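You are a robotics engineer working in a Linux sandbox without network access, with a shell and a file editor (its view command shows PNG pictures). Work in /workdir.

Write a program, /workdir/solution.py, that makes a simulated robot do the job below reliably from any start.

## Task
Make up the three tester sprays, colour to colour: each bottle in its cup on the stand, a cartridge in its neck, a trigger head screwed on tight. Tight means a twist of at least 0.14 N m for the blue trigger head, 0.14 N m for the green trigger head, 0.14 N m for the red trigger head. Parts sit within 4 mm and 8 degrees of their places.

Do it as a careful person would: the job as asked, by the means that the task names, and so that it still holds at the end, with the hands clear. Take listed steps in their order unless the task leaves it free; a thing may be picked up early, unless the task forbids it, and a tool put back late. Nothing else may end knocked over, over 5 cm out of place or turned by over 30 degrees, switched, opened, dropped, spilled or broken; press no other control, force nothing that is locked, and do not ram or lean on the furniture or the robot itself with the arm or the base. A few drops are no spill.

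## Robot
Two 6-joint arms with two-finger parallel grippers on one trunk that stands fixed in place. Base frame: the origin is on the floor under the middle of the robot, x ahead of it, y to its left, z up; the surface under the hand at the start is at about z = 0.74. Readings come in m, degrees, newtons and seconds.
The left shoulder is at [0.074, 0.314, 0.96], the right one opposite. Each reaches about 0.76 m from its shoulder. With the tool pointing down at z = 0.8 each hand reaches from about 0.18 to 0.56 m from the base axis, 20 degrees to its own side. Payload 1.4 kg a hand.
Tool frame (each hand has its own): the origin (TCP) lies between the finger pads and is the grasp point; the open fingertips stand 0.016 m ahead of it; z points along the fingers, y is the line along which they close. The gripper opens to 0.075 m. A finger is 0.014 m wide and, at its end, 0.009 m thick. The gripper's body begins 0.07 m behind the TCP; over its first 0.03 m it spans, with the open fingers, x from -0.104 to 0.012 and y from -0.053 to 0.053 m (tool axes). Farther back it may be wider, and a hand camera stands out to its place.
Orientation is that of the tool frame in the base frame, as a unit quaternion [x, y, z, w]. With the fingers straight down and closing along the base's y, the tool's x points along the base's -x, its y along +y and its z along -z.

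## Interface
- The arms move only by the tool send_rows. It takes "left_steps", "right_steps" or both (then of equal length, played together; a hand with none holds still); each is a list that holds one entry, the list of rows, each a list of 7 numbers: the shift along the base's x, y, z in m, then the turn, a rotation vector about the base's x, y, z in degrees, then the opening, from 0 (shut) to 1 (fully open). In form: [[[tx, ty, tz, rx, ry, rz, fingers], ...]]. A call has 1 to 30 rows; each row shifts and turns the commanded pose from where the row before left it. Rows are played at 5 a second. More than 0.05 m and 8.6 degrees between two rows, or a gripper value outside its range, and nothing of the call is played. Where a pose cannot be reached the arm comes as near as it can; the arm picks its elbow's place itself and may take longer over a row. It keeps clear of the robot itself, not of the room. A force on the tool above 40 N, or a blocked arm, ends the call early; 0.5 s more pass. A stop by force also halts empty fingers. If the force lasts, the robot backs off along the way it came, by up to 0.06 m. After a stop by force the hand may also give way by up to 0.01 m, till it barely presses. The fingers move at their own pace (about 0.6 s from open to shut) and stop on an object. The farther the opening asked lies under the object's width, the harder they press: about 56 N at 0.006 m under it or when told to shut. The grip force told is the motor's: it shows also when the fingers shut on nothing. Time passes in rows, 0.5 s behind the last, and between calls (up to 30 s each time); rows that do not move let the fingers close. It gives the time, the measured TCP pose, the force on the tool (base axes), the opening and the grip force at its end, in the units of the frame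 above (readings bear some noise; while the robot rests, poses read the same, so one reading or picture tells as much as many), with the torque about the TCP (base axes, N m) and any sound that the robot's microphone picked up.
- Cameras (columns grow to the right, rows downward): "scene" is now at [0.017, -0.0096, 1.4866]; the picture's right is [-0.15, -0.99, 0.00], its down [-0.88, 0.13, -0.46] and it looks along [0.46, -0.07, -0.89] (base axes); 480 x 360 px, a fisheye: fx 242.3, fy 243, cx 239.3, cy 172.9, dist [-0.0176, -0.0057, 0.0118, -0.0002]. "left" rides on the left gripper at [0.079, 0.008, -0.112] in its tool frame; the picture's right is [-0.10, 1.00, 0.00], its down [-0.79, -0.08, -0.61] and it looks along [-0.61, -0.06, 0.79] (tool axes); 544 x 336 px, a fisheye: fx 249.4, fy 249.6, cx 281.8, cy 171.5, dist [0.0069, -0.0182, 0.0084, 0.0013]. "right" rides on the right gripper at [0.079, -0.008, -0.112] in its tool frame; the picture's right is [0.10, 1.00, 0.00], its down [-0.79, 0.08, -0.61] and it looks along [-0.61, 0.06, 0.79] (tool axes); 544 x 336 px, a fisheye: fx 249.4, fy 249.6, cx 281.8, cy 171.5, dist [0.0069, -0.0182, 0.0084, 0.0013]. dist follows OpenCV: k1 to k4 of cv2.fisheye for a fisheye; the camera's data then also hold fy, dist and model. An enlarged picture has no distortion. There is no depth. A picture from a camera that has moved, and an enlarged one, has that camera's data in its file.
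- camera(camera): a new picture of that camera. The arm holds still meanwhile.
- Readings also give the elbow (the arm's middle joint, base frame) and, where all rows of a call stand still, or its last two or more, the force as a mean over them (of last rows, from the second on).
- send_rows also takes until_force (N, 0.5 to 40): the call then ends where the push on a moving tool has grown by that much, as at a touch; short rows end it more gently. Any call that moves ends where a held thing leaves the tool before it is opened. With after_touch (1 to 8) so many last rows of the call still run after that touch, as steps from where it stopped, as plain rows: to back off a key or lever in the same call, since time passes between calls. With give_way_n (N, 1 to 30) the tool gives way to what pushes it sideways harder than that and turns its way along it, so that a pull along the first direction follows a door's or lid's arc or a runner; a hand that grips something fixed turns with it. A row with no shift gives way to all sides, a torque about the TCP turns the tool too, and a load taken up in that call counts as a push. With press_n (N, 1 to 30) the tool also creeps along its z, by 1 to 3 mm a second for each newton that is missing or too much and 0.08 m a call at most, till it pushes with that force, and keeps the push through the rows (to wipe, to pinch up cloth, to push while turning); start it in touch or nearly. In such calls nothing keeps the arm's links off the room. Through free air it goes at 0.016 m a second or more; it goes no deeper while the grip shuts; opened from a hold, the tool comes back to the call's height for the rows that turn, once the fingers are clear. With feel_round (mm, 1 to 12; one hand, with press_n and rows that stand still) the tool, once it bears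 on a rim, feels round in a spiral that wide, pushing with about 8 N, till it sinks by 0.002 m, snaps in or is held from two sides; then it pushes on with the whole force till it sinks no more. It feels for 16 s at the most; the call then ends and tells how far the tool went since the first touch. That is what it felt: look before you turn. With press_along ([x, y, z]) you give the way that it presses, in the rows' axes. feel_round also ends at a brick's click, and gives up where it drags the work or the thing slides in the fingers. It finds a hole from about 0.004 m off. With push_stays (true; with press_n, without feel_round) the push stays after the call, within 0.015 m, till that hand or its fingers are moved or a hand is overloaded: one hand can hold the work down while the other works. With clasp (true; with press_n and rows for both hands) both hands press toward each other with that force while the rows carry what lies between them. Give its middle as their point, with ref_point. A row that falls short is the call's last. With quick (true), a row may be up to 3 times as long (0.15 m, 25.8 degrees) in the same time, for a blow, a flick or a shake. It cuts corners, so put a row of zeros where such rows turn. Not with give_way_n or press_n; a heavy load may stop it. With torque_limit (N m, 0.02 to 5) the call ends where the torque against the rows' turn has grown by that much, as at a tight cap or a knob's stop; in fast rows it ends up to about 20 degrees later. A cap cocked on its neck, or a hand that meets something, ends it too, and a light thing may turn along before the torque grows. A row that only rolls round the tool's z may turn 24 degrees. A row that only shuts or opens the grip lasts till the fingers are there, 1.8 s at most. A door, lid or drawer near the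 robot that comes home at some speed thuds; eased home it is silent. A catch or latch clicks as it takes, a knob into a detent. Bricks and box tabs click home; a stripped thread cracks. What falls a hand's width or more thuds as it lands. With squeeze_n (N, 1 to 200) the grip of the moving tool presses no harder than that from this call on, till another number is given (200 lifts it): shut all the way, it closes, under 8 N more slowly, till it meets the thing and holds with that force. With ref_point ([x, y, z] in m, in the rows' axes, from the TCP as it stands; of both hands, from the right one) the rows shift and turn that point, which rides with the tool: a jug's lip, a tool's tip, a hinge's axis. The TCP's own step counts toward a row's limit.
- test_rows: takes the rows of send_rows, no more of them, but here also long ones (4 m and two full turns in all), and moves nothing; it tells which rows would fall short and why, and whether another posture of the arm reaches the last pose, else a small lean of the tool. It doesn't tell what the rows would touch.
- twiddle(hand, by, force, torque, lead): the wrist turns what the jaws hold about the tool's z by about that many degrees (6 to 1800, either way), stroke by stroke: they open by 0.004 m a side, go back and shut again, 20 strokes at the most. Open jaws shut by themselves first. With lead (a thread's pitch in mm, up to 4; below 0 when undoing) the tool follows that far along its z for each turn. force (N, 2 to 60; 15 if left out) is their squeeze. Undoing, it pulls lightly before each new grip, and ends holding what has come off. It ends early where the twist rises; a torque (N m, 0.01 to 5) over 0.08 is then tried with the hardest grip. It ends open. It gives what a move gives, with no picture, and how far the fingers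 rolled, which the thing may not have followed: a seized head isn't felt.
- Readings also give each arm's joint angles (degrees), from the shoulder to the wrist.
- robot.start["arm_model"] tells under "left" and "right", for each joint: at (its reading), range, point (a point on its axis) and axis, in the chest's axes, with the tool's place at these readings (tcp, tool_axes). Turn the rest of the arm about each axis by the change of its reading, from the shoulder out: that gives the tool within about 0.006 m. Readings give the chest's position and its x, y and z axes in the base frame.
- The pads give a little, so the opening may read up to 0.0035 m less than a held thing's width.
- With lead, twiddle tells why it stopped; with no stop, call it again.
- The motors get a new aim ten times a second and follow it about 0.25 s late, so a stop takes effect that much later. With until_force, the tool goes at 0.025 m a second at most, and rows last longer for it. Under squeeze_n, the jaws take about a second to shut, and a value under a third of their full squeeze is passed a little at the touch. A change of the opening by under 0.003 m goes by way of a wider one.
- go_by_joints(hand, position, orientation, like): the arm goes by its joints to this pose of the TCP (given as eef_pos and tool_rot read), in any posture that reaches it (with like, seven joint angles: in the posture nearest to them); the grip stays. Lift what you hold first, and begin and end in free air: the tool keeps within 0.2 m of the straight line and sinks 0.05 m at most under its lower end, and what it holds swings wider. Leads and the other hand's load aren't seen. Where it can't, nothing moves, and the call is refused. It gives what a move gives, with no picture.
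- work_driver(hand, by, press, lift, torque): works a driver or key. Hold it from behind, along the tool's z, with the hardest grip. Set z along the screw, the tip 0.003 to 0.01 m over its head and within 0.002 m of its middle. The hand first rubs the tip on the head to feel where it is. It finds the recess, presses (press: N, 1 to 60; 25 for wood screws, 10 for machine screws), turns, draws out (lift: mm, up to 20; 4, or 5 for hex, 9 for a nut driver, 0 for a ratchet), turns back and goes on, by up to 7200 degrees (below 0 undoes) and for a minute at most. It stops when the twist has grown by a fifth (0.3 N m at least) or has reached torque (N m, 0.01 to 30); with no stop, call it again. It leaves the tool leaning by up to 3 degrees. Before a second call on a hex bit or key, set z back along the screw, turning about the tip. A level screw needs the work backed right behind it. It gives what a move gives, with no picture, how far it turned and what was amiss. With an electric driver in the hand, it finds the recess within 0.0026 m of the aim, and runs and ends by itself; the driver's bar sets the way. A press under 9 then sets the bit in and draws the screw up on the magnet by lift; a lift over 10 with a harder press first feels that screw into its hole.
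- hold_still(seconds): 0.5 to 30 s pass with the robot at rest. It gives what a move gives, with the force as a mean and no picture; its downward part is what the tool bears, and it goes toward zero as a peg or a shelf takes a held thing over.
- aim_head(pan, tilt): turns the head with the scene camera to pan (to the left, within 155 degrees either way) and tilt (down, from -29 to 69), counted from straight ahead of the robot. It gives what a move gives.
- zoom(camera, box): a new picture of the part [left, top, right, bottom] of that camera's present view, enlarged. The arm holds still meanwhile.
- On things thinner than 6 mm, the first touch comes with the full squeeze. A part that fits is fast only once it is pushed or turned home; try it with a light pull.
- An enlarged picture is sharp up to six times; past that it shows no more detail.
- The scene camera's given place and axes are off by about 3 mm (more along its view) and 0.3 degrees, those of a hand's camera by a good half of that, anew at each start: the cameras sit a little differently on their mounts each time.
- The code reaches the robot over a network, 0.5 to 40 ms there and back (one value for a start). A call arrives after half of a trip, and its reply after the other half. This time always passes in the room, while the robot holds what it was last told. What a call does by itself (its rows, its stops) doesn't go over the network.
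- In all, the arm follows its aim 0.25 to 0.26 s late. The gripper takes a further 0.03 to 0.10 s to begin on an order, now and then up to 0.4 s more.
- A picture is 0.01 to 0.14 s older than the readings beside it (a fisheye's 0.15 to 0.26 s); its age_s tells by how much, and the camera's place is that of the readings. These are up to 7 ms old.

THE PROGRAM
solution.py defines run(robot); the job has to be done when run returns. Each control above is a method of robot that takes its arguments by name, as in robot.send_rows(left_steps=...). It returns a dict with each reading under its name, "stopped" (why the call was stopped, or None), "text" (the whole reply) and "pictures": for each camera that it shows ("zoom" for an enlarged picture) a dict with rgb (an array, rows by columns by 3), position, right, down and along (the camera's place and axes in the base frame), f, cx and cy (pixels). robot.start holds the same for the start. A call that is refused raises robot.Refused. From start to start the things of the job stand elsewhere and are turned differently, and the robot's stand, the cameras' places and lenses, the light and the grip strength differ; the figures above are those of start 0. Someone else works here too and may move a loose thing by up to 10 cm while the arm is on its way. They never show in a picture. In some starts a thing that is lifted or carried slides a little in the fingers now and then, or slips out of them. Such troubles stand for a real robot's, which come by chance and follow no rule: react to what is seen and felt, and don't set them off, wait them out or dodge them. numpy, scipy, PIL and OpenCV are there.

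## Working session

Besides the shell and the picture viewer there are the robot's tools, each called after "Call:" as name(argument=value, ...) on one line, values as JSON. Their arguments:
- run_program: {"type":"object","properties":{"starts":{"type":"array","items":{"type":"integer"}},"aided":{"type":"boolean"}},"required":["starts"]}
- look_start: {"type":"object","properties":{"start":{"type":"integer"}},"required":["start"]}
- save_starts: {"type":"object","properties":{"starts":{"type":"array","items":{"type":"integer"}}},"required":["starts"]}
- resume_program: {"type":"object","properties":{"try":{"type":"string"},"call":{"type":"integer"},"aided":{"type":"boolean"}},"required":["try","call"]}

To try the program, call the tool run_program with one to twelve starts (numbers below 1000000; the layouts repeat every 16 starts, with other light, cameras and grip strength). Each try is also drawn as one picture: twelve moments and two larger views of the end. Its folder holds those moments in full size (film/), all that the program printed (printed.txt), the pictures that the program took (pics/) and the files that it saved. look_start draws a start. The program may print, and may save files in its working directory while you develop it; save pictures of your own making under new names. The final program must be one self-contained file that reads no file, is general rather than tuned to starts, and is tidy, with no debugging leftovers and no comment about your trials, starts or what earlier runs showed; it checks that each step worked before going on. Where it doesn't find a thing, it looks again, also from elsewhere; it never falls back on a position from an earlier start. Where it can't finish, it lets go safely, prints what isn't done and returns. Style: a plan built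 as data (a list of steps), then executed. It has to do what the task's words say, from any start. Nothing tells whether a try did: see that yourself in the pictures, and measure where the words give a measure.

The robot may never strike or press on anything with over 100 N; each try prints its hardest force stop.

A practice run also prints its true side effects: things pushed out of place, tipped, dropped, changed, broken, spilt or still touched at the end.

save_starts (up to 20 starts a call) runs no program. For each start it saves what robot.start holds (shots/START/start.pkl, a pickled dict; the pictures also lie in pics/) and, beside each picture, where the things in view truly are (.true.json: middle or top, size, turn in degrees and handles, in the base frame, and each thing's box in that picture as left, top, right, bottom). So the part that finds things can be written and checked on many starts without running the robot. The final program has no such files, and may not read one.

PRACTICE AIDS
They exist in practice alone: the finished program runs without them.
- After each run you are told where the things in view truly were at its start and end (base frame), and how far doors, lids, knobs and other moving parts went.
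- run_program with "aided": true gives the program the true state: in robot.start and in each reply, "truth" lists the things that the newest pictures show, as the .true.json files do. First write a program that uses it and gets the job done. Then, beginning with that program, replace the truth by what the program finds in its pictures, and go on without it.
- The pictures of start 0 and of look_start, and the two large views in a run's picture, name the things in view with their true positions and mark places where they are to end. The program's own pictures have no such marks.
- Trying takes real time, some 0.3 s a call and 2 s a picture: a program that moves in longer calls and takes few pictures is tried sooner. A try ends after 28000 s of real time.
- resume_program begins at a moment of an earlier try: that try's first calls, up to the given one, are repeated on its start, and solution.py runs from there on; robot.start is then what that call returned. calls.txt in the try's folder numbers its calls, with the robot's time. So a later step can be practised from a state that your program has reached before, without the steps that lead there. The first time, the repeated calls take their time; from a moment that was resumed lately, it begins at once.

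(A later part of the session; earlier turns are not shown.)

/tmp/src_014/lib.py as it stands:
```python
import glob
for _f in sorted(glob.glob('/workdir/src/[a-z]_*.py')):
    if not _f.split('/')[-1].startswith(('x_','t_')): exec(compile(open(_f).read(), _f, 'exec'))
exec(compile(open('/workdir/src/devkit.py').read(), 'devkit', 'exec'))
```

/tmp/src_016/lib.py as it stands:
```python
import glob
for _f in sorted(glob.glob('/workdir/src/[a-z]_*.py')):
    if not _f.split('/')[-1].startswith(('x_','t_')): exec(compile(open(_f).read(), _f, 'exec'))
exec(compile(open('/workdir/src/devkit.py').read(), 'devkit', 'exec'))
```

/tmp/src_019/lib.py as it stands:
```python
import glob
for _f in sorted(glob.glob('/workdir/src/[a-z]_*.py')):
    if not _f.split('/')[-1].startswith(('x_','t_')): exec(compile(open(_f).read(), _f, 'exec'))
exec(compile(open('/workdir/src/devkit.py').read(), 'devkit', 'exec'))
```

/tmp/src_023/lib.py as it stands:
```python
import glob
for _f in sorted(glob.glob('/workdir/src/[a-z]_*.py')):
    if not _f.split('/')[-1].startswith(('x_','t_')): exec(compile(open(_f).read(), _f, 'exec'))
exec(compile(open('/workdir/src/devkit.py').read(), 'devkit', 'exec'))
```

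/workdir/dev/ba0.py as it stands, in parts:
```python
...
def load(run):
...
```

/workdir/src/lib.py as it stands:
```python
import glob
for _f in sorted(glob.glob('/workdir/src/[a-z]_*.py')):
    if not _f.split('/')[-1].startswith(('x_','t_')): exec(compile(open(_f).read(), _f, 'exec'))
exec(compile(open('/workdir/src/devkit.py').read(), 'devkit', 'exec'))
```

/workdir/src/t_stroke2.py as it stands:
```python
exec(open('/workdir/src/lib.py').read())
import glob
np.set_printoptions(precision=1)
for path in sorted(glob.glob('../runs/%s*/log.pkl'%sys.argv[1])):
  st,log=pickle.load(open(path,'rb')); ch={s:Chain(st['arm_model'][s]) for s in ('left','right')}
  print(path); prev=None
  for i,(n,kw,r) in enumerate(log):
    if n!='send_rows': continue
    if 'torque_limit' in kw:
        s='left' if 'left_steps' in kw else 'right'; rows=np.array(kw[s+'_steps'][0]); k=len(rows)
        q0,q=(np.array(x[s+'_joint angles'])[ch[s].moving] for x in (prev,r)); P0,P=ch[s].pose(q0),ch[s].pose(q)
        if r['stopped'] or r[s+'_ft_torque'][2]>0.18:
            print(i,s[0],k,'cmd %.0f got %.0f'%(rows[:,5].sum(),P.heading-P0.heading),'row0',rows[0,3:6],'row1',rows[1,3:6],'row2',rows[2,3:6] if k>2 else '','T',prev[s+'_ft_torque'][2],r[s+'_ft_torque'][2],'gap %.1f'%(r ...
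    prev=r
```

```bash
cd /workdir/src && sed -i "s/'row1',rows\[1,3:6\]/'row1',rows[min(1,k-1),3:6]/" t_stroke2.py && python3 t_stroke2.py 024 | tail -n +22 | cut -c1-170; python3 - <<'EOF'
import pickle
st,log=pickle.load(open('/workdir/runs/024_start3001/log.pkl','rb'))
print(log[368][2]['text'])
print(log[342][2]['text'])
EOF
```

```text
344 l 30 cmd -94 got -91 row0 [-2.3 -3.3 -0. ] row1 [-0.  -0.7 -7. ] row2 [ 0.  -0.5 -7. ] T 0.07 0.55 gap 22.8  dt 6.7
345 l 1 cmd 0 got -0 row0 [0. 0. 0.] row1 [0. 0. 0.] row2  T 0.55 0.55 gap 22.8  dt 0.7
353 r 30 cmd -74 got -2 row0 [ 3.2 -2.1 -2.4] row1 [ 0.2 -0.1 -2.4] row2 [ 0.1  0.  -2.5] T -0.01 0.18 gap 22.6 stopped in row 4 ( dt 1.6
404 r 30 cmd -74 got -54 row0 [ 1.4 -3.3 -0. ] row1 [-0.   0.2 -3.2] row2 [ 0.1 -0.  -2.5] T 0.07 0.39 gap 23.7 stopped in row 27  dt 9.7
../runs/024_start3005/log.pkl
257 l 16 cmd -35 got -32 row0 [-0.2  0.  -2.5] row1 [-0.2  0.  -2.5] row2 [-0.2  0.  -2.5] T 0.1 0.16 gap 22.7 stopped in row 16  dt 5.3
331 l 25 cmd -79 got -79 row0 [-2.2  1.1 -0. ] row1 [-0.7  0.2 -7.1] row2 [-0.6  0.5 -7. ] T 0.03 0.22 gap 22.8  dt 6.0
339 r 30 cmd -75 got -14 row0 [ 3.1 -2.5 -2.5] row1 [ 0.  -0.2 -2.5] row2 [-0.  -0.1 -2.5] T -0.02 0.18 gap 22.5 stopped in row 9 ( dt 3.6
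417 r 30 cmd -112 got -108 row0 [ 1.4 -2.4 -2.3] row1 [-0.1 -0.4 -7.1] row2 [-0.1 -0.3 -7.1] T -0.04 0.33 gap 22.6  dt 9.8
418 r 14 cmd -30 got -3 row0 [-0.2 -0.2 -2.4] row1 [-0.2 -0.2 -2.4] row2 [-0.2 -0.2 -2.4] T 0.33 0.14 gap 22.7 stopped in row 4 ( dt 1.3
../runs/024_start3008/log.pkl
233 l 11 cmd -23 got -23 row0 [ 0.2 -0.2 -2.5] row1 [ 0.2 -0.2 -2.5] row2 [ 2.6 -1.2 -2.3] T 0.12 0.31 gap 22.6  dt 3.6
241 l 30 cmd -72 got -11 row0 [-1.8 -3.8 -0. ] row1 [ 0.2 -0.4 -2.4] row2 [ 0.3 -0.2 -2.5] T 0.07 0.32 gap 22.8 stopped in row 8 ( dt 3.3
286 l 20 cmd -121 got -119 row0 [-2.4  0.3 -2.9] row1 [ 0.1 -0.7 -7.4] row2 [ 1.9  2.1 -7. ] T -0.06 0.21 gap 22.8  dt 5.0
293 l 28 cmd -181 got -180 row0 [-3.4 -1.2 -2.9] row1 [ 0.6 -0.7 -7.6] row2 [ 0.5 -0.7 -7. ] T -0.04 0.21 gap 22.7  dt 8.2
300 l 30 cmd -138 got -135 row0 [-3.4 -1.2 -3. ] row1 [ 0.6 -0.7 -7.5] row2 [ 0.5 -0.7 -7. ] T -0.05 0.22 gap 22.3  dt 8.2
301 l 19 cmd -43 got -17 row0 [ 0.1 -0.2 -2.5] row1 [ 0.1 -0.2 -2.5] row2 [ 0.1 -0.2 -2.5] T 0.22 0.12 gap 22.3 stopped in row 10  dt 2.4
357 r 30 cmd -91 got -82 row0 [ 4.4 -2.3 -0.2] row1 [-0.   0.7 -7.4] row2 [-0.1  0.5 -6.9] T 0.02 1.46 gap 22.8  dt 8.3
358 r 30 cmd -75 got -7 row0 [ 0.   0.1 -2.5] row1 [ 0.   0.1 -2.5] row2 [ 0.   0.1 -2.5] T 1.46 0.61 gap 24.5 stopped in row 6 ( dt 2.4
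../runs/024_start3009/log.pkl
235 l 20 cmd -45 got -22 row0 [-0.1 -0.1 -2.5] row1 [-0.1 -0.1 -2.5] row2 [-0.1 -0.1 -2.5] T 0.18 0.24 gap 22.5 stopped in row 11  dt 3.6
308 l 25 cmd -76 got -74 row0 [-0.5  0.4 -2.7] row1 [-0.4  0.  -7.4] row2 [-0.5 -0.1 -7. ] T -0.04 0.3 gap 22.8  dt 8.8
316 r 30 cmd -75 got -7 row0 [ 2.6 -2.4 -2.4] row1 [ 0.1 -0.1 -2.4] row2 [ 0.   0.  -2.5] T -0.03 0.18 gap 22.5 stopped in row 5 ( dt 2.3
375 r 30 cmd -78 got -68 row0 [-1.2 -3.8  0.9] row1 [-0.   0.2 -7.6] row2 [-0.   0.  -3.2] T 0.08 1.63 gap 22.8  dt 9.8
376 r 22 cmd -52 got -4 row0 [-0.1 -0.  -2.5] row1 [-0.1 -0.  -2.5] row2 [-0.1 -0.  -2.5] T 1.63 0.45 gap 24.3 stopped in row 4 ( dt 1.9
../runs/024_start3010/log.pkl
236 l 15 cmd -33 got -26 row0 [-0.1 -0.  -2.5] row1 [-0.1 -0.  -2.5] row2 [-0.1 -0.  -2.5] T 0.14 0.13 gap 22.5 stopped in row 13  dt 3.9
307 l 24 cmd -82 got -80 row0 [-1.4  0.7 -2.1] row1 [-0.3  0.1 -7.2] row2 [-0.2  0.3 -7. ] T -0.05 0.2 gap 22.9  dt 6.6
315 r 30 cmd -72 got -58 row0 [ 2.9 -3.7  0. ] row1 [ 0.2 -0.  -2.4] row2 [ 0.2  0.1 -2.5] T 0.12 2.42 gap 31.0  dt 11.0
316 r 6 cmd -12 got -12 row0 [-0.  -0.  -2.5] row1 [-0.  -0.  -2.5] row2 [-0.  -0.  -2.5] T 2.42 2.52 gap 35.6  dt 1.7
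345 r 28 cmd -64 got -52 row0 [ 0.7 -0.8  1. ] row1 [ 0.2 -0.2 -2.3] row2 [-0.6  0.7 -2.5] T 0.05 2.08 gap 33.7  dt 6.2
374 r 22 cmd -51 got -7 row0 [-1.7 -2.  -1.2] row1 [ 0.  -0.1 -2.3] row2 [ 0.   0.  -2.5] T 0.01 0.2 gap 22.9 stopped in row 6 ( dt 2.4
../runs/024_start3011/log.pkl
281 r 30 cmd -74 got -50 row0 [ 3.2 -1.8 -1.5] row1 [ 0.1  0.1 -2.6] row2 [ 0.2  0.1 -2.5] T -0.01 0.49 gap 23.0 stopped in row 24  dt 9.5
359 r 30 cmd -72 got -59 row0 [ 2.7 -3.5  0. ] row1 [ 0.3 -0.1 -2.4] row2 [ 0.1 -0.  -2.5] T 0.08 2.3 gap 25.5  dt 10.6
360 r 8 cmd -17 got -17 row0 [-0.  -0.2 -2.4] row1 [-0.  -0.2 -2.4] row2 [-0.  -0.2 -2.4] T 2.3 2.3 gap 27.2  dt 2.2
389 l 30 cmd -75 got -2 row0 [-0.7 -2.  -2.2] row1 [ 0.3 -0.  -2.6] row2 [ 0.1  0.  -2.5] T -0.02 0.14 gap 22.5 stopped in row 5 ( dt 1.4
../runs/024_start3012/log.pkl
264 l 30 cmd -124 got -122 row0 [-3.8 -1.6 -0.4] row1 [ 0.5 -0.5 -6.9] row2 [ 0.6 -0.6 -7. ] T 0.04 0.26 gap 22.4  dt 7.9
265 l 24 cmd -55 got -13 row0 [ 0.1 -0.2 -2.5] row1 [ 0.1 -0.2 -2.5] row2 [ 0.1 -0.2 -2.5] T 0.26 0.18 gap 22.4 stopped in row 8 ( dt 2.1
336 l 30 cmd -84 got -80 row0 [-0.4 -0.5 -0. ] row1 [ 0.2 -0.7 -7.2] row2 [ 0.6 -0.  -7. ] T 0.09 0.35 gap 22.8  dt 6.6
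337 l 1 cmd 0 got 0 row0 [0. 0. 0.] row1 [0. 0. 0.] row2  T 0.35 0.47 gap 22.8  dt 0.8
345 r 30 cmd -74 got -5 row0 [ 2.9 -1.8 -1.5] row1 [ 0.4  0.2 -2.5] row2 [ 0.2  0.1 -2.5] T -0.03 0.25 gap 22.9 stopped in row 5 ( dt 1.8
400 r 30 cmd -86 got -71 row0 [ 1.1 -2.  -2.7] row1 [ 0.4  0.4 -7.2] row2 [ 0.3  0.4 -7. ] T -0.08 0.12 gap 22.6 stopped in row 27  dt 10.4
../runs/024_start3013/log.pkl
274 l 30 cmd -128 got -127 row0 [-3.2 -2.2 -0.3] row1 [ 0.5 -0.2 -7. ] row2 [ 0.4 -0.3 -7. ] T 0.04 0.2 gap 22.6  dt 7.4
275 l 20 cmd -46 got -18 row0 [ 0.1 -0.1 -2.5] row1 [ 0.1 -0.1 -2.5] row2 [ 0.1 -0.1 -2.5] T 0.2 0.18 gap 22.6 stopped in row 10  dt 2.5
358 r 30 cmd -74 got -53 row0 [ 3.4 -1.8 -2. ] row1 [ 0.3  0.1 -2.4] row2 [ 0.2  0.1 -2.5] T -0.06 0.36 gap 23.1 stopped in row 25  dt 8.5
425 r 30 cmd -110 got -107 row0 [-0.9 -4.  -0.3] row1 [ 0.5  0.2 -7.5] row2 [ 0.4  0.1 -7. ] T 0.05 0.32 gap 22.2  dt 8.6
426 r 30 cmd -70 got -4 row0 [ 0.1 -0.  -2.5] row1 [ 0.1 -0.  -2.5] row2 [ 0.1 -0.  -2.5] T 0.32 0.12 gap 22.2 stopped in row 5 ( dt 1.3
../runs/024_start3014/log.pkl
273 l 29 cmd -103 got -101 row0 [-2.5 -2.5 -3.1] row1 [ 0.  -0.2 -7.3] row2 [ 0.1 -0.2 -7. ] T -0.02 0.29 gap 22.6  dt 6.9
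281 r 28 cmd -67 got -9 row0 [ 3.5 -1.8 -1.8] row1 [-0.1 -0.1 -2.7] row2 [-0.   0.  -2.5] T 0.01 0.26 gap 22.8 stopped in row 6 ( dt 2.7
364 r 30 cmd -75 got -27 row0 [ 2.9 -2.7 -2.5] row1 [ 0.1 -0.  -2.5] row2 [-0.  -0.  -2.5] T -0.05 0.17 gap 22.9 stopped in row 14  dt 6.1
422 r 30 cmd -76 got -45 row0 [ 1.3 -2.9 -2.5] row1 [-0.1  0.2 -3.1] row2 [-0.  -0.  -2.5] T -0.02 0.01 gap 22.8 stopped in row 20  dt 7.5
clock: 675.4
left_eef_pos: [0.3061, 0.2848, 1.0316]
left_tool_rot: [0.52, 0.775, -0.217, 0.286]
left_force: [0.5, 0.3, -0.1]
left_ft_torque: [0.02, 0.03, 0.04]
left_finger_gap: 0.0745
left_grasp_force: 0.1
left_joint angles: [-15.1, -9.4, 0.0, 104.5, 81.4, 48.0, -81.4]
left_elbow: [0.0372, 0.294, 1.2183]
right_eef_pos: [0.3928, 0.0586, 0.9522]
right_tool_rot: [-0.243, 0.928, 0.08, 0.272]
right_force: [2.7, 1.3, 1.1]
right_ft_torque: [0.22, 0.26, 0.4]
right_finger_gap: 0.0232
right_grasp_force: 58.2
right_joint angles: [48.9, 28.8, 0.0, 77.9, 41.7, 99.6, 16.8]
right_elbow: [0.1576, -0.1912, 1.192]
right joints allow a turn about the tool's z of: [100.0, -140.0]
chest position: [0.0, 0.0001, 0.9602]
chest axes: [[1.0, 0.0, -0.0002], [0.0, 1.0, 0.0], [0.0002, 0.0, 1.0]]
head pan, tilt: [0.1, 56.0]
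stopped in row 11 (right hand): the torque grew by the amount asked; the commanded pose is now the measured one
clock: 624.3
left_eef_pos: [0.3054, 0.2856, 1.0316]
left_tool_rot: [0.493, 0.794, -0.203, 0.293]
left_force: [2.3, -0.2, 1.2]
left_ft_torque: [0.06, -0.01, 0.03]
left_finger_gap: 0.0745
left_grasp_force: 0.0
left_joint angles: [-15.1, -11.9, 0.0, 106.6, 78.0, 48.7, -76.0]
left_elbow: [0.0254, 0.289, 1.219]
right_eef_pos: [0.3957, 0.0609, 0.952]
right_tool_rot: [-0.036, 0.968, 0.008, 0.248]
right_force: [-5.3, -10.1, 0.7]
right_ft_torque: [-0.11, 0.21, 2.61]
right_finger_gap: 0.0327
right_grasp_force: 58.0
right_joint angles: [50.6, 39.1, 0.0, 59.4, 60.8, 110.5, 42.5]
right_elbow: [0.177, -0.1559, 1.165]
right joints allow a turn about the tool's z of: [60.0, -180.0]
chest position: [-0.0001, 0.0001, 0.9602]
chest axes: [[1.0, 0.0, 0.0], [0.0, 1.0, 0.0], [0.0, 0.0, 1.0]]
head pan, tilt: [0.1, 56.0]
```

```bash
cd /workdir/src && cp -r /workdir/src /tmp/src_024 && cat ed.py lib.py t_merit.py t_mock.py t_real.py && cat a_geom.py
```

```text
def sub(f,a,b,n=1):
    s=open(f).read(); assert s.count(a)>=1,(f,a); open(f,'w').write(s.replace(a,b) if n==0 else s.replace(a,b,n))
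def between(f,a,b,new):
    s=open(f).read(); i=s.index(a); j=s.index(b,i) if b else len(s); open(f,'w').write(s[:i]+new+s[j:])
import glob
for _f in sorted(glob.glob('/workdir/src/[a-z]_*.py')):
    if not _f.split('/')[-1].startswith(('x_','t_')): exec(compile(open(_f).read(), _f, 'exec'))
exec(compile(open('/workdir/src/devkit.py').read(), 'devkit', 'exec'))
exec(open('/workdir/src/lib.py').read()); exec(open('/workdir/src/mock.py').read())
DEV['save']=False
def true_cell(n):
    m=Mock(n); cell=Workplace(m)
    for k,f in cell.fixtures.items(): cell.belief.put(f,cell.counter,m.fix[k].local,np.zeros(6))
    for k,p in cell.parts.items(): cell.belief.put(p,cell.fixtures[m.parts[k].anchor.name],m.parts[k].local,np.zeros(6))
    return cell
if __name__=='__main__':
  for n in map(int,sys.argv[1:]):
    cell=true_cell(n); out=[]; posts=[]
    for step in make_plan(cell):
        p=step.part; h=holder_of(cell,p)
        if step.act is transfer:
            got=[]; note=lambda *a: got.append(a)
            try:
                arm,hd,t=choose_grip(cell,p); out.append('%s%s%.0f/%d'%(p.kind[0],arm.side[0].upper(),got[0][3][0],t))
                posts.append(arm.other.read_angles([watch_post(arm.other,h)])[1].min())
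            except Trouble as e: out.append('FAIL '+p.name); continue
            cell.belief.put(p,h,upright(mm(z=KINDS[p.kind].seat)),np.zeros(6))
        elif os.environ.get('STROKES'):
            worst=[]
            for yaw in range(0,180,15):
                p.local=upright(mm(z=THREAD_TOP-4),yaw); p.screwed=490
                try:
                    a,hd,t,l=choose_stroke(cell,p,None); worst.append((stroke_length(cell,a,p,body_grasp(a,p,hd,t,l),BODY_RISE),t))
                except Trouble: worst.append((0,0))
            out.append('[%d t%d]'%(min(worst)[0],max(t for _,t in worst)))
    print(n,*out,'post %.0f'%min(posts),flush=True)
import sys
exec(open('/workdir/src/lib.py').read()); exec(open('/workdir/src/mock.py').read())
exec(compile(open('/workdir/src/'+sys.argv[1]).read(), sys.argv[1], 'exec'))
DEV['save'] = False
for n in sys.argv[2:]:
    print('=== layout', n); m = Mock(int(n)); run(m); m.verdict()
# runs the built solution.py on the mock, as the real runner does
import runpy,sys
exec(open('/workdir/src/lib.py').read()); exec(open('/workdir/src/mock.py').read())
os.makedirs('/tmp/real',exist_ok=True); os.chdir('/tmp/real'); open('notes.txt','w')
m=Mock(int(sys.argv[1])); runpy.run_path('/workdir/solution.py')['run'](m); m.verdict()
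"""Makes up three tester sprays: bottles into cups, cartridges into necks, trigger heads screwed on.

Known shapes are fitted to the edges in the pictures. One Gaussian belief holds the errors of all
things, cameras and arms together, so every look also calibrates the arm that takes it.
"""
import itertools
from collections import namedtuple
from contextlib import suppress

import cv2
import numpy as np
from scipy.linalg import block_diag
from scipy.optimize import nnls
from scipy.spatial import ConvexHull
from scipy.spatial.transform import Rotation

MM = 0.001
DEG = np.pi / 180
UP = np.array([0.0, 0.0, 1.0])
COUNTER = 0.74
COLOURS = ('blue', 'green', 'red')


class Trouble(Exception):
    """A step did not work as it should."""


# ---------------------------------------------------------------- poses

def unit(v):
    return v / np.maximum(np.linalg.norm(v, axis=-1, keepdims=True), 1e-12)


def rot(vector):
    return Rotation.from_rotvec(vector).as_matrix()


def rot_z(degrees):
    return rot(UP * degrees * DEG)


def rotvec(matrix):
    return Rotation.from_matrix(matrix).as_rotvec()


def wrap(degrees, period=360.0):
    return (degrees + period / 2) % period - period / 2


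def bearing(vector):
    return np.arctan2(vector[1], vector[0]) / DEG


def mm(x=0.0, y=0.0, z=0.0):
    return np.array([x, y, z], float) * MM


def spread(shift, turn):
    """Six standard deviations, from mm and degrees (one number for all axes, or three)."""
    return np.r_[np.ones(3) * shift * MM, np.ones(3) * turn * DEG]


def lever(arm):
    """Turns a small motion (shift, turn) of one point into that of the point `arm` farther on."""
    matrix = np.eye(6)
    matrix[:3, 3:] = np.cross(np.eye(3), arm).T
    return matrix


class Pose:
    """A rigid placement: rotation matrix R and position p."""

    def __init__(self, R=None, p=(0, 0, 0)):
        self.R = np.eye(3) if R is None else np.array(R, float)
        self.p = np.array(p, float)

    def __matmul__(self, other):
        return Pose(self.R @ other.R, self.R @ other.p + self.p)

    def inv(self):
        return Pose(self.R.T, -self.R.T @ self.p)

    def apply(self, points):
        return np.asarray(points, float) @ self.R.T + self.p

    def moved(self, step):
        """Shifted by step[:3] and turned about its own origin by step[3:], in the outer axes."""
        step = np.asarray(step, float)
        return Pose(rot(step[3:]) @ self.R if len(step) > 3 else self.R, self.p + step[:3])

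    def raised(self, millimetres):
        return self.moved(mm(z=millimetres))

    def minus(self, other):
        return np.r_[self.p - other.p, rotvec(self.R @ other.R.T)]

    def turned(self, degrees, about):
        """Turned about the vertical through the point `about`."""
        return Pose(rot_z(degrees) @ self.R, rot_z(degrees) @ (self.p - about) + about)

    def line_to(self, goal, stride, turn=7.0):
        """Tool poses on the straight way to `goal`, `stride` mm and `turn` degrees apart at most, facing forward."""
        swing = goal.heading - self.heading
        step = goal.turned(-swing, goal.p).minus(self)
        angle = np.hypot(swing, np.linalg.norm(step[3:]) / DEG)
        count = int(max(np.linalg.norm(step[:3]) / MM / stride, angle / turn)) + 1
        shares = np.arange(1, count + 1) / count
        return [self.moved(step * share).moved(np.r_[0, 0, 0, 0, 0, swing * share * DEG]) for share in shares]

    @property
    def heading(self):
        """Of a tool: the way that it faces, across the line along which its fingers close."""
        return bearing(np.cross(self.R[:, 1], UP))

    @property
    def yaw(self):
        return bearing([self.R[0, 0] + self.R[1, 1], self.R[1, 0] - self.R[0, 1]])

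    @property
    def lean(self):
        return np.arccos(np.clip(self.R[2, 2], -1, 1)) / DEG


def upright(p, yaw=0.0):
    return Pose(rot_z(yaw), p)


def tool_axes(heading, tilt):
    """Fingers leaning `tilt` degrees from straight down toward `heading`, closing level."""
    return rot_z(heading) @ rot([0, (180 - tilt) * DEG, 0])
```

```bash
cd /workdir/src && cat b_shapes.py c_belief.py
```

```text
# ---------------------------------------------------------------- shapes, in mm

RGB = {
    'counter': (180, 170, 150), 'wood': (140, 105, 65), 'plate': (55, 60, 70), 'yellow': (190, 190, 30),
    'red': (165, 35, 30), 'green': (30, 105, 45), 'blue': (35, 70, 150), 'white': (190, 188, 182),
    'clear red': (165, 65, 65), 'clear green': (65, 120, 70), 'clear blue': (70, 90, 160),
    'tube': (125, 124, 120), 'robot': (40, 40, 40),
}
SHEEN = {'red': 110, 'green': 90, 'blue': 110, 'tube': 125}

CUP_RIM = 31.7
BOTTLE_TOP = 136.0
FLANGE = 41.5
CARTRIDGE_TOP = 53.0
COLLAR_TOP = 29.4
HEAD_TOP = 67.0
TUBE = 98.0
THREAD_TOP = 126.5
THREAD_PITCH = 3.0
THREAD_TURN = 540.0

SLOTS = {  # kind of part: the fixture that it stands on, and its three places there
    'cup': ('stand', [(x, 5.9, 9) for x in (-118, 0, 118)]),
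    'bottle': ('board', [(-38, y, 8) for y in (-90, 0, 90)]),
    'cartridge': ('board', [(50, y, 8) for y in (-90, 0, 90)]),
    'head': ('rack', [(0, y, 112) for y in (-90, 0, 90)]),
}


class Solid:
    """A convex solid of one colour. Only traced solids are fitted; the others merely hide things."""

    def __init__(self, corners, colour, traced=True):
        self.corners = np.asarray(corners, float) * MM
        self.colour, self.traced, self.clear = colour, traced, colour.startswith('clear')
        hull = ConvexHull(self.corners)
        _, first, face = np.unique(hull.equations.round(6) + 0.0, axis=0, return_index=True, return_inverse=True)
        self.planes, face = hull.equations[first], face.ravel()
        self.edges = np.array([
            (*np.delete(hull.simplices[a], k), face[a], face[b])
            for a in range(len(face)) for k, b in enumerate(hull.neighbors[a]) if a < b and face[a] != face[b]])
        self.centre = (self.corners.min(0) + self.corners.max(0)) / 2
        self.radius = np.linalg.norm(self.corners - self.centre, axis=1).max()

    def outline(self, eye):
        """Edges between faces that look toward the eye and faces that look away."""
        front = self.planes[:, :3] @ eye + self.planes[:, 3] > 0
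        return self.edges[front[self.edges[:, 2]] != front[self.edges[:, 3]], :2]

    def distance(self, points):
        return (points @ self.planes[:, :3].T + self.planes[:, 3]).max(-1)

    def depth(self, eye, rays):
        """Distance along each unit ray to the solid, inf where it misses."""
        depth = np.full(len(rays), np.inf)
        to_centre = self.centre - eye
        near = to_centre @ to_centre - np.maximum(rays @ to_centre, 0) ** 2 < self.radius ** 2
        if near.any():
            slope = rays[near] @ self.planes[:, :3].T
            t = -(self.planes[:, :3] @ eye + self.planes[:, 3]) / np.where(np.abs(slope) < 1e-12, 1e-12, slope)
            enter = np.where(slope < 0, t, -np.inf).max(1)
            leave = np.where(slope >= 0, t, np.inf).min(1)
            depth[near] = np.where((enter < leave) & (enter > 0), enter, np.inf)
        return depth


def box(x, y, z, at=(0, 0)):
    """Corners of a box; each of x, y, z is a range or a half width."""
    x, y, z = (side if isinstance(side, tuple) else (-side, side) for side in (x, y, z))
    return [(at[0] + a, at[1] + b, c) for a in x for b in y for c in z]


def ring(radius, z, at=(0, 0), flats=(0, 0)):
    """Corners of a circle, drawn out to a rounded rectangle by `flats`."""
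    angles = (np.arange(28) + 0.5) * 2 * np.pi / 28
    way = np.c_[np.cos(angles), np.sin(angles)]
    return [(*point, z) for point in at + radius * way + np.sign(way) * flats]


def drum(radius, low, high, at=(0, 0)):
    return ring(radius, low, at) + ring(radius, high, at)


def slab(profile, half_width, bevel):
    """Corners of an (x, z) profile drawn out along y, with bevelled edges."""
    profile = np.array(profile, float)
    normal = unit(np.roll(profile, -1, 0) - profile)[:, ::-1] * [1, -1]
    normal *= np.sign(np.sum(normal * (profile.mean(0) - profile)))
    before = np.roll(normal, 1, 0)
    inner = profile + bevel * (normal + before) / (1 + np.sum(normal * before, 1))[:, None]
    layers = [(inner - bevel * normal, half_width - bevel), (inner - bevel * before, half_width - bevel),
              (inner, half_width)]
    return [(x, y, z) for outline, half in layers for x, z in outline for y in (-half, half)]


def fixture_shape(name):
    if name == 'stand':
        return [Solid(box(160, 55, (0, 9)), 'plate'), Solid(box(150, (-51.1, -31.4), (9, 9.2)), 'yellow')]
    if name == 'board':
        holders = [drum(15, 8, 32, slot[:2]) for slot in SLOTS['cartridge'][1]]
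        frames = [box(35, 27, (8, 17), slot[:2]) for slot in SLOTS['bottle'][1]]
        return [Solid(corners, 'wood') for corners in [box(85, 135, (0, 8))] + holders + frames]
    shelves = [box(21.9, 135.6, (top - 5.9, top)) for top in (48.5, 112)]
    posts = [box(21.9, 4, (8, 112), (0, y)) for y in (-131.6, 131.6)]
    return [Solid(corners, 'wood') for corners in [box(60, 140, (0, 7.7))] + shelves + posts]


def part_shape(kind, colour):
    if kind == 'cup':
        wall = [(0, 0), (0, CUP_RIM), (2.4, CUP_RIM), (4.65, CUP_RIM - 7), (4.65, 0)]
        ends = [[(s * (33.3 - d), y, z) for d, z in wall for y in (-25.7, 25.7)] for s in (-1, 1)]
        sides = [[(x, s * (25.7 - d), z) for d, z in wall for x in (-33.3, 33.3)] for s in (-1, 1)]
        return [Solid(corners, colour) for corners in ends + sides]
    if kind == 'bottle':
        belly = ring(11, 0, flats=(15.9, 8.2)) + ring(11, 95.6, flats=(15.9, 8.2)) + ring(14.5, 115.8)
        curve = [(side * x, y) for x, y in ((21.2, 17.5), (16, 19.0), (7, 19.5)) for side in (-1, 1)]
        labels = [Solid([(x, side * y, z) for x, y in curve for z in heights], paint) for side in (-1, 1)
                  for heights, paint in (((39, 57.5), colour), ((57.5, 74.3), 'white'), ((74.3, 90), colour))]
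        return [Solid(corners, 'clear ' + colour) for corners in (belly, drum(13.2, 115.8, BOTTLE_TOP))] + labels
    if kind == 'cartridge':
        return [Solid(drum(12.3, FLANGE, CARTRIDGE_TOP), colour), Solid(drum(9.5, 0, FLANGE), colour)]
    collar = drum(17.2, 0, COLLAR_TOP) + drum(18, 1, COLLAR_TOP - 1)
    body = [(-24.2, 48.6), (-24.2, 53.7), (-9.4, HEAD_TOP), (36, HEAD_TOP), (36, 49.3), (11.9, 40.6), (-19.5, 40.6)]
    trigger = [(x, y, z) for x, z in ((24, 42), (33, 42), (39, 15), (36, 15)) for y in (-5, 5)]
    white = [drum(9, COLLAR_TOP, 40.6), box((36, 47), 7, (49, 63)), trigger]
    return [Solid(collar, colour), Solid(slab(body, 11.8, 1.6), colour), Solid(drum(2, -TUBE, 0), 'tube'),
            *(Solid(corners, 'white', False) for corners in white)]


def hand_shape(gap):
    """What the gripper hides in a picture, in its tool frame."""
    finger = [(9, -2, 19), (-9, -2, 19), (0, 9, 19), (15, -2, -72), (15, 34, -72), (-85, -2, -72), (-85, 34, -72)]
    fingers = [[(x, side * (gap / 2 + y), z) for x, y, z in finger] for side in (-1, 1)]
    return [Solid(corners, 'robot', False) for corners in fingers + [box((-106, 22), 75, (-200, -66))]]


def hand_balls(gap):
    """Balls (x, y, z, radius) that cover fingers, gripper and camera, in the tool frame and in m."""
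    finger = [(0, 4, 9, 7), (-4, 7, -8, 11), (-10, 10, -26, 17), (-20, 14, -50, 24), (-55, 14, -55, 22)]
    balls = [(x, side * (gap / 2 + y), z, r) for x, y, z, r in finger for side in (-1, 1)]
    balls += [(x, y, -88, 25) for x in (-10, -45, -85) for y in (-38, 0, 38)]
    return np.array(balls + [(-44, 0, -135, 50), (30, 0, -122, 12), (52, 0, -118, 12), (82, 0, -116, 22)]) * MM


# ---------------------------------------------------------------- what is believed about places

class Body:
    """Solids that move together. `local` is their pose on the `anchor` that they ride on, if any."""

    def __init__(self, name, solids=(), local=None, anchor=None):
        self.name, self.solids, self.local, self.anchor = name, solids, local or Pose(), anchor
        self.slots = None

    @property
    def pose(self):
        return self.local if self.anchor is None else self.anchor.pose @ self.local

    def rides_on(self, other):
        return self is other or (self.anchor is not None and self.anchor.rides_on(other))

    def twist(self):
        """The body's motion, taken at the base origin, for a unit of each of its own errors."""
        axes = np.eye(3) if self.anchor is None else self.anchor.pose.R
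        return lever(-self.pose.p) @ block_diag(axes, axes)

    @property
    def state(self):
        return self.local

    @state.setter
    def state(self, state):
        self.local = state

    def nudge(self, step):
        self.local = self.local.moved(step)


def corners_of(bodies):
    return np.concatenate([body.pose.apply(solid.corners) for body in bodies for solid in body.solids])


class Belief:
    """One Gaussian over the errors of all bodies."""

    def __init__(self):
        self.bodies, self.cov = [], np.zeros((0, 0))

    def add(self, body, deviations):
        body.slots = np.arange(len(self.cov), len(self.cov) + len(deviations))
        self.bodies.append(body)
        self.cov = block_diag(self.cov, np.diag(np.square(deviations)))
        return body

    def twist(self, body):
        twist = np.zeros((6, len(self.cov)))
        while body is not None:
            twist[:, body.slots] = body.twist()
            body = body.anchor
        return twist

    def doubt(self, body, other, point):
        """How errors move `body` against `other` at `point`, and the covariance of that motion."""
        twist = lever(point) @ (self.twist(body) - self.twist(other))
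        return twist, twist @ self.cov @ twist.T

    def nudge(self, step):
        for body in self.bodies:
            body.nudge(step[body.slots])

    def fade(self, slots, keep, deviations):
        """Keeps only the share `keep` of what is known about these errors."""
        self.cov[slots] *= np.reshape(keep, (-1, 1))
        self.cov[:, slots] *= keep
        self.cov[slots, slots] += (1 - np.square(keep)) * np.square(deviations)

    def loosen(self, body, deviations, pivot=None):
        """The body may have moved by so much, turning about `pivot` (in its anchor's frame)."""
        matrix = lever(np.zeros(3) if pivot is None else body.local.p - pivot)
        self.cov[np.ix_(body.slots, body.slots)] += matrix @ np.diag(np.square(deviations)) @ matrix.T

    def spin(self, body, degrees):
        """The body may have turned by so much about its own upright axis."""
        turn = np.r_[0, 0, 0, body.local.R[:, 2] * degrees * DEG]
        self.cov[np.ix_(body.slots, body.slots)] += np.outer(turn, turn)

    def put(self, body, anchor, local, deviations, pivot=None):
        body.anchor, body.local = anchor, local
        self.fade(body.slots, 0.0, 0.0)
        self.loosen(body, deviations, pivot)

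    def save(self):
        return self.cov.copy(), [(body.anchor, body.state) for body in self.bodies]

    def restore(self, saved):
        self.cov = saved[0].copy()
        for body, (anchor, state) in zip(self.bodies, saved[1]):
            body.anchor, body.state = anchor, state
```

```bash
cd /workdir/src && cat d_vision.py
```

```text
# ---------------------------------------------------------------- fitting shapes to pictures

PIXEL_CENTRE = -0.35
LENS_RIM = 1.05
BLOOM = 0.9
FAINTEST_EDGE = 8.0
EDGE_REDUNDANCY = 8.0


def camera_pose(picture):
    axes = np.c_[picture['right'], picture['down'], picture['along']]
    return Pose(Rotation.from_matrix(axes).as_matrix(), picture['position'])


class View:
    """One picture. `eye` is a Body whose pose is the camera's (x right, y down, z along)."""

    def __init__(self, picture, eye, white=None):
        self.eye = eye
        self.f = np.array([picture['f'], picture.get('fy', picture['f'])])
        self.centre = np.array([picture['cx'], picture['cy']]) + PIXEL_CENTRE
        self.dist = picture.get('dist')
        rgb = picture['rgb'].astype(np.float32)
        self.size = np.array(rgb.shape[1::-1])
        self.white = self.counter_colour(rgb) if white is None else white
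        self.rgb = rgb * (np.float32(RGB['counter']) / self.white)
        self.blurs = {}

    @staticmethod
    def counter_colour(rgb):
        """The colour of counter and wall, which fill most of any whole picture."""
        pixels = rgb[::4, ::4].reshape(-1, 3)
        pixels = pixels[pixels.min(1) >= 0.55 * pixels.max(1)]
        light = pixels.sum(1)
        return np.maximum(np.median(pixels[light >= 0.7 * np.percentile(light, 75)], axis=0), 1)

    def pixels_of(self, seen):
        """Pixels of points given in the camera's frame."""
        r = np.maximum(np.hypot(seen[..., 0], seen[..., 1]), 1e-9)
        angle = np.arctan2(r, seen[..., 2])
        if self.dist is None:
            radius = np.tan(np.minimum(angle, 1.5))
        else:
            a2, k = np.minimum(angle, 1.4) ** 2, self.dist
            radius = angle * (1 + a2 * (k[0] + a2 * (k[1] + a2 * (k[2] + a2 * k[3]))))
        return self.centre + self.f * seen[..., :2] * (radius / r)[..., None]

    def project(self, points):
        return self.pixels_of(self.eye.pose.inv().apply(points))

    def inside(self, uv, margin=3):
        ok = np.all((uv > margin) & (uv < self.size - 1 - margin), axis=-1)
        if self.dist is not None:
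            ok &= np.linalg.norm((uv - self.centre) / self.f, axis=-1) < LENS_RIM
        return ok

    def sample(self, uv, sigma):
        if sigma not in self.blurs:
            self.blurs[sigma] = cv2.GaussianBlur(self.rgb, (0, 0), sigma)
        flat = uv.reshape(-1, uv.shape[-2], 2).astype(np.float32)
        colours = cv2.remap(self.blurs[sigma], flat[..., 0], flat[..., 1], cv2.INTER_LINEAR,
                            borderMode=cv2.BORDER_REPLICATE)
        return colours.reshape(*uv.shape[:-1], 3)

    def likeness(self, points, colour):
        """How much the picture has this colour (0 to 1) where it shows each point."""
        def tint(rgb):
            change = np.log((np.asarray(rgb) + 12.0) / (np.array(RGB['counter']) + 12.0))
            return change - 0.7 * change.mean(-1, keepdims=True)

        uv = self.project(points)
        seen, wanted = tint(self.sample(uv, 0.6)), tint(RGB[colour])
        hue = np.clip((unit(seen) @ unit(wanted) - 0.8) / 0.13, 0, 1)
        return hue * np.clip(2 * (seen @ wanted) / (wanted @ wanted) - 0.3, 0, 1) * self.inside(uv)


def cast(bodies, eye, rays):
    """For each ray: the depths of the first opaque and the first clear solid, and the colour of the nearer one."""
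    depths, colours = np.full((2, len(rays)), np.inf), np.full((2, len(rays)), 'counter', object)
    for body in bodies:
        pose = body.pose
        local_eye, local_rays = pose.inv().apply(eye), rays @ pose.R
        for solid in body.solids:
            depth, layer = solid.depth(local_eye, local_rays), int(solid.clear)
            colours[layer, depth < depths[layer]] = solid.colour
            depths[layer] = np.minimum(depths[layer], depth)
    return *depths, np.where(depths[1] < depths[0], colours[1], colours[0])


class Trace:
    """Points along the visible outlines of bodies in one view, with the colour step expected at each."""

    def __init__(self, view, bodies, scene, spacing=5.0):
        self.view, self.bodies = view, bodies
        eye = view.eye.pose.p
        solids = [(index, solid) for index, body in enumerate(bodies) for solid in body.solids if solid.traced]
        marks = [self.outline_points(solid, bodies[index].pose, spacing) for index, solid in solids]
        source = np.repeat(np.arange(len(solids)), [len(mark) for mark in marks])
        marks = np.concatenate(marks)
        shown = view.inside(view.project(marks[:, 1]))
        source, (local, point, along, out) = source[shown], marks[shown].transpose(1, 0, 2)
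        colour = np.array([solid.colour for _, solid in solids], object)[source]
        clear = np.array([solid.clear for _, solid in solids])[source]
        distance = np.linalg.norm(point - eye, axis=1)
        nudge = out * np.clip(2.0 * distance / view.f[0], 0.4 * MM, 2 * MM)[:, None]
        depth_in, veil_in, seen_in = cast(scene, eye, unit(point - 0.5 * nudge - eye))
        depth_out, veil_out, seen_out = cast(scene, eye, unit(point + nudge - eye))
        near = distance - 4 * MM
        keep = (np.minimum(depth_out, veil_out) > near) & (seen_out != colour) & (seen_out != 'robot')
        keep &= np.where(clear, (depth_in > near) & (veil_out >= depth_out), seen_in == colour)
        self.owner = np.array([index for index, _ in solids])[source][keep]
        self.source = source[keep]  # DEV
        self.local, self.noise = local[keep], np.hypot(0.35, 0.25 * MM * view.f[0] / distance[keep])
        step = [np.subtract(RGB[a], RGB[b]) + SHEEN.get(a, 0) * np.array([[0], [0.5], [1]])
                for a, b in zip(colour[keep], seen_out[keep])]
        self.step = unit(np.reshape(step, (-1, 3, 3)))
        point, along, out = point[keep], along[keep], out[keep]
        uv = view.project(point)
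        self.normal = unit(view.project(point + along * 1e-4) - uv)[:, ::-1] * [1, -1]
        self.normal *= np.sign(np.sum(self.normal * (view.project(point + out * 1e-4) - uv), 1))[:, None]
        self.found, self.target = np.zeros(len(uv), bool), np.zeros(len(uv))

    def outline_points(self, solid, pose, spacing):
        """For each point: its place on the body and in the room, the way along the outline and out of it."""
        eye = pose.inv().apply(self.view.eye.pose.p)
        a, b = solid.corners[solid.outline(eye).T]
        gap = max(1.2 * MM, spacing * np.linalg.norm(solid.centre - eye) / self.view.f[0])
        length = np.linalg.norm(np.cross(b - a, unit(a - eye)), axis=1)
        marks = np.arange(gap / 2, length.sum(), gap)
        edge = np.minimum(np.searchsorted(np.cumsum(length), marks), len(length) - 1)
        share = (np.cumsum(length)[edge] - marks) / length[edge]
        local = a[edge] + (b - a)[edge] * share[:, None]
        along = unit(b - a)[edge]
        out = unit(np.cross(along, local - eye))
        out *= np.sign(np.sum(out * (local - solid.corners.mean(0)), 1))[:, None]
        return np.stack([local, pose.apply(local), along @ pose.R.T, out @ pose.R.T], 1)

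    def points(self):
        points = np.zeros_like(self.local)
        for index, body in enumerate(self.bodies):
            points[self.owner == index] = body.pose.apply(self.local[self.owner == index])
        return points

    def strength(self, uv, sigma):
        """How clearly the expected colour step shows at pixels uv[point, k]."""
        across = self.normal[:, None] * sigma
        change = self.view.sample(uv - across, sigma) - self.view.sample(uv + across, sigma)
        size = np.linalg.norm(change, axis=-1)
        likeness = (change @ self.step.transpose(0, 2, 1)).max(-1) / (size + 1e-6)
        return size * np.clip(2 * likeness - 0.4, 0, 1) * self.view.inside(uv, 2)

    def scores(self, steps, pivot, sigma):
        """How well the points would meet edges after each trial step (shift, and turn about `pivot`)."""
        points, to_camera, scores = self.points() - pivot, self.view.eye.pose.inv(), []
        for chunk in np.array_split(steps, 1 + len(steps) * len(points) // 200000):
            moved = (points @ rot(chunk[:, 3:]).transpose(0, 2, 1)).transpose(1, 0, 2) + pivot + chunk[:, :3]
            strength = self.strength(self.view.pixels_of(to_camera.apply(moved)), sigma)
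            scores.append(np.mean(strength / (strength + 25), 0))
        return np.concatenate(scores)

    def match(self, reach):
        """Finds the nearest good edge across each point, within `reach` pixels."""
        offsets = np.arange(-np.ceil(reach) - 1, np.ceil(reach) + 1.1, 0.5)
        uv = self.view.project(self.points())
        strength = self.strength(uv[:, None] + self.normal[:, None] * offsets[:, None], 0.8)
        left, middle, right = strength[:, :-2], strength[:, 1:-1], strength[:, 2:]
        merit = np.sqrt(middle) * np.exp(-(offsets[1:-1] / reach) ** 2)
        merit[(middle < left) | (middle < right) | (middle < FAINTEST_EDGE)] = 0
        rows, best = np.arange(len(uv)), merit.argmax(1)
        left, middle, right = left[rows, best], middle[rows, best], right[rows, best]
        self.found = merit[rows, best] > 0
        offset = self.found * (offsets[1:-1][best] + (left - right) / np.minimum(left - 2 * middle + right, -1e-6) / 4)
        sides = uv[:, None] + self.normal[:, None] * (offset[:, None] + [-2, 2])[..., None]
        inner, outer = self.view.sample(sides, 0.8).sum(-1).T
        self.target = np.sum(uv * self.normal, 1) + offset - BLOOM * (inner - outer) / (inner + outer + 1)

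    def linearise(self):
        """Each point's miss in pixels, and how it changes with its body's motion at the base origin."""
        points = self.points()
        across = np.sum(self.view.project(points + 1e-5 * np.eye(4)[:, None, 1:]) * self.normal, -1)
        slope = ((across[1:] - across[0]) / 1e-5).T
        return self.target - across[0], np.c_[slope, np.cross(points, slope)]

    def hits(self, bodies):
        """For each outline point of these bodies, whether it lies on an edge."""
        chosen = np.array([body in bodies for body in self.bodies])[self.owner]
        return (self.found & (np.abs(self.linearise()[0]) < 0.5 + 2 * self.noise))[chosen]


def agreement(traces, *bodies):
    """The share of the bodies' outlines that lies on edges; 0 where too little of them shows."""
    hits = np.concatenate([trace.hits(bodies) for trace in traces] + [[]])
    return hits.mean() if len(hits) >= 12 else 0.0


def search(belief, views, bodies, scene):
    """Coarsely aligns bodies that move together, by trying out poses that the belief allows."""
    traces = [trace for trace in (Trace(view, bodies, scene, 9.0) for view in views) if len(trace.local) >= 6]
    step = np.zeros(len(belief.cov))
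    if not traces:
        return step
    pivot = traces[0].points().mean(0)
    twist, cov = belief.doubt(bodies[0], traces[0].view.eye, pivot)
    slope = traces[0].linearise()[1] @ lever(-pivot)
    pixels = np.sqrt(np.mean(np.sum(slope @ cov * slope, 1)))
    if pixels < 2:
        return step
    root = np.linalg.cholesky(cov + 1e-14 * np.eye(6))
    random = np.random.default_rng(0)
    best, width = np.zeros((1, 6)), 1.3
    for count in (int(np.clip(30 * pixels ** 2, 600, 6000)), 1200, 800, 500):
        draws = np.r_[best, best[random.integers(len(best), size=count)] + width * random.normal(size=(count, 6))]
        sigma = float(np.clip(np.round(pixels * width / 4), 1, 4))
        scores = np.average([trace.scores(draws @ root.T, pivot, sigma) for trace in traces], 0,
                            [len(trace.local) for trace in traces])
        best = draws[np.argsort(0.002 * np.sum(draws ** 2, 1) - scores)[:max(3, count // 150)]]
        width /= 2.5
    step = belief.cov @ twist.T @ np.linalg.solve(root.T, best[0])
    belief.nudge(step)
    return step


def fit(belief, views, bodies, scene, searches, reaches=(6, 4, 3, 2)):
    """Updates the belief till the outlines of `bodies` agree with the pictures, after coarse (views, bodies) searches."""
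    moved = sum(search(belief, *task, scene) for task in searches) + np.zeros(len(belief.cov))
    for reach in reaches:
        traces = [trace for trace in (Trace(view, bodies, scene) for view in views) if len(trace.local)]
        for trace in traces:
            trace.match(reach * (trace.view.f[0] / 250) ** 0.5)
        for tolerance in (2 * reach, reach, reach / 2):
            twists = np.array([belief.twist(body) for body in bodies])
            normal, pull = np.zeros_like(belief.cov), np.zeros(len(belief.cov))
            for trace in traces:
                miss, slope = trace.linearise()
                jacobian = np.einsum('nk,nkj->nj', slope, (twists - belief.twist(trace.view.eye))[trace.owner])
                weight = trace.found / (1 + (miss / trace.noise / max(1.5, tolerance)) ** 2) ** 2
                weight /= trace.noise ** 2 * EDGE_REDUNDANCY
                normal += jacobian.T @ (jacobian * weight[:, None])
                pull += jacobian.T @ (miss * weight)
            gain = np.eye(len(pull)) + belief.cov @ normal
            step = np.linalg.solve(gain, belief.cov @ pull - moved)
            belief.nudge(step)
            moved += step
    cov = np.linalg.solve(gain, belief.cov)
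    belief.cov = (cov + cov.T) / 2
    return traces


class CounterMap:
    """The counter as a map, on which a picture tells how well a thing would fit at each place and yaw."""
    CELL, YAWS = 0.006, np.arange(-180, 180, 5)

    def __init__(self, view):
        self.view = view
        x, y = np.meshgrid(np.arange(0.15, 0.8, self.CELL), np.arange(-0.66, 0.66, self.CELL), indexing='ij')
        self.grid = np.stack([x, y, np.full_like(x, COUNTER)], -1)

    def gather(self, layer, point, yaw):
        """What the layer holds under a point of the thing, for each place of the thing."""
        x, y, _ = rot_z(yaw) @ point / self.CELL
        return cv2.warpAffine(np.float32(layer), np.float32([[1, 0, -y], [0, 1, -x]]), layer.shape[::-1])

    def colour_score(self, points, colour):
        layers = [self.view.likeness(self.grid + UP * point[2], colour) for point in points]
        return np.log(np.array([np.mean([self.gather(*pair, yaw) for pair in zip(layers, points)], 0)
                                for yaw in self.YAWS]) + 0.25)

    def rim_score(self, plate):
        """How clearly the four upper edges of a flat box show against the counter."""
        top, scores = plate.corners.max(0), []
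        colours = self.view.sample(self.view.project(self.grid + UP * top[2]), 1.0)
        slope = np.stack(np.gradient(colours @ unit(np.subtract(RGB['counter'], RGB[plate.colour]))), -1)
        for yaw, side in itertools.product(self.YAWS, range(4)):
            edge = np.maximum(3 * slope @ rot_z(yaw + 90 * side)[:2, 0] - 2 * np.linalg.norm(slope, axis=-1), 0)
            points = [top * (rot_z(90 * side) @ [1, share, 0]) for share in np.linspace(-0.85, 0.85, 8)]
            scores.append(np.mean([self.gather(edge / (edge + 8), point, yaw) for point in points], 0))
        return np.log(np.reshape(scores, (len(self.YAWS), 4, *edge.shape)) + 0.25).sum(1)

    def best_poses(self, scores):
        """The best pose and its close rivals."""
        poses, enough = [], scores.max() - 1.5
        while len(poses) < 4 and scores.max() > enough:
            k, i, j = np.unravel_index(scores.argmax(), scores.shape)
            poses.append(upright(self.grid[i, j], self.YAWS[k]))
            scores[np.abs(wrap(self.YAWS - self.YAWS[k])) < 40, max(i - 6, 0):i + 7, max(j - 6, 0):j + 7] = -np.inf
        return poses


def find_fixture(view, name):
    """The likeliest poses of a fixture anywhere on the counter, by its rim, its colours and those of its parts."""
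    chart, solids = CounterMap(view), fixture_shape(name)
    scores = chart.rim_score(solids[0])
    for solid in solids[:2]:
        if len(solid.corners) == 8:
            scores += chart.colour_score(solid.centre + (solid.corners[1::2] - solid.centre) * [0.8, 0.8, 1], solid.colour)
    for kind, (fixture, slots) in SLOTS.items():
        if fixture == name:
            shapes = [part_shape(kind, colour)[:2] for colour in COLOURS]
            table = [[chart.colour_score([mm(*slot) + solid.centre for solid in shape], shape[0].colour) for shape in shapes]
                     for slot in slots]
            scores += 0.5 * np.max([sum(row[k] for row, k in zip(table, order)) for order in itertools.permutations(range(3))], 0)
    return chart.best_poses(scores)
```

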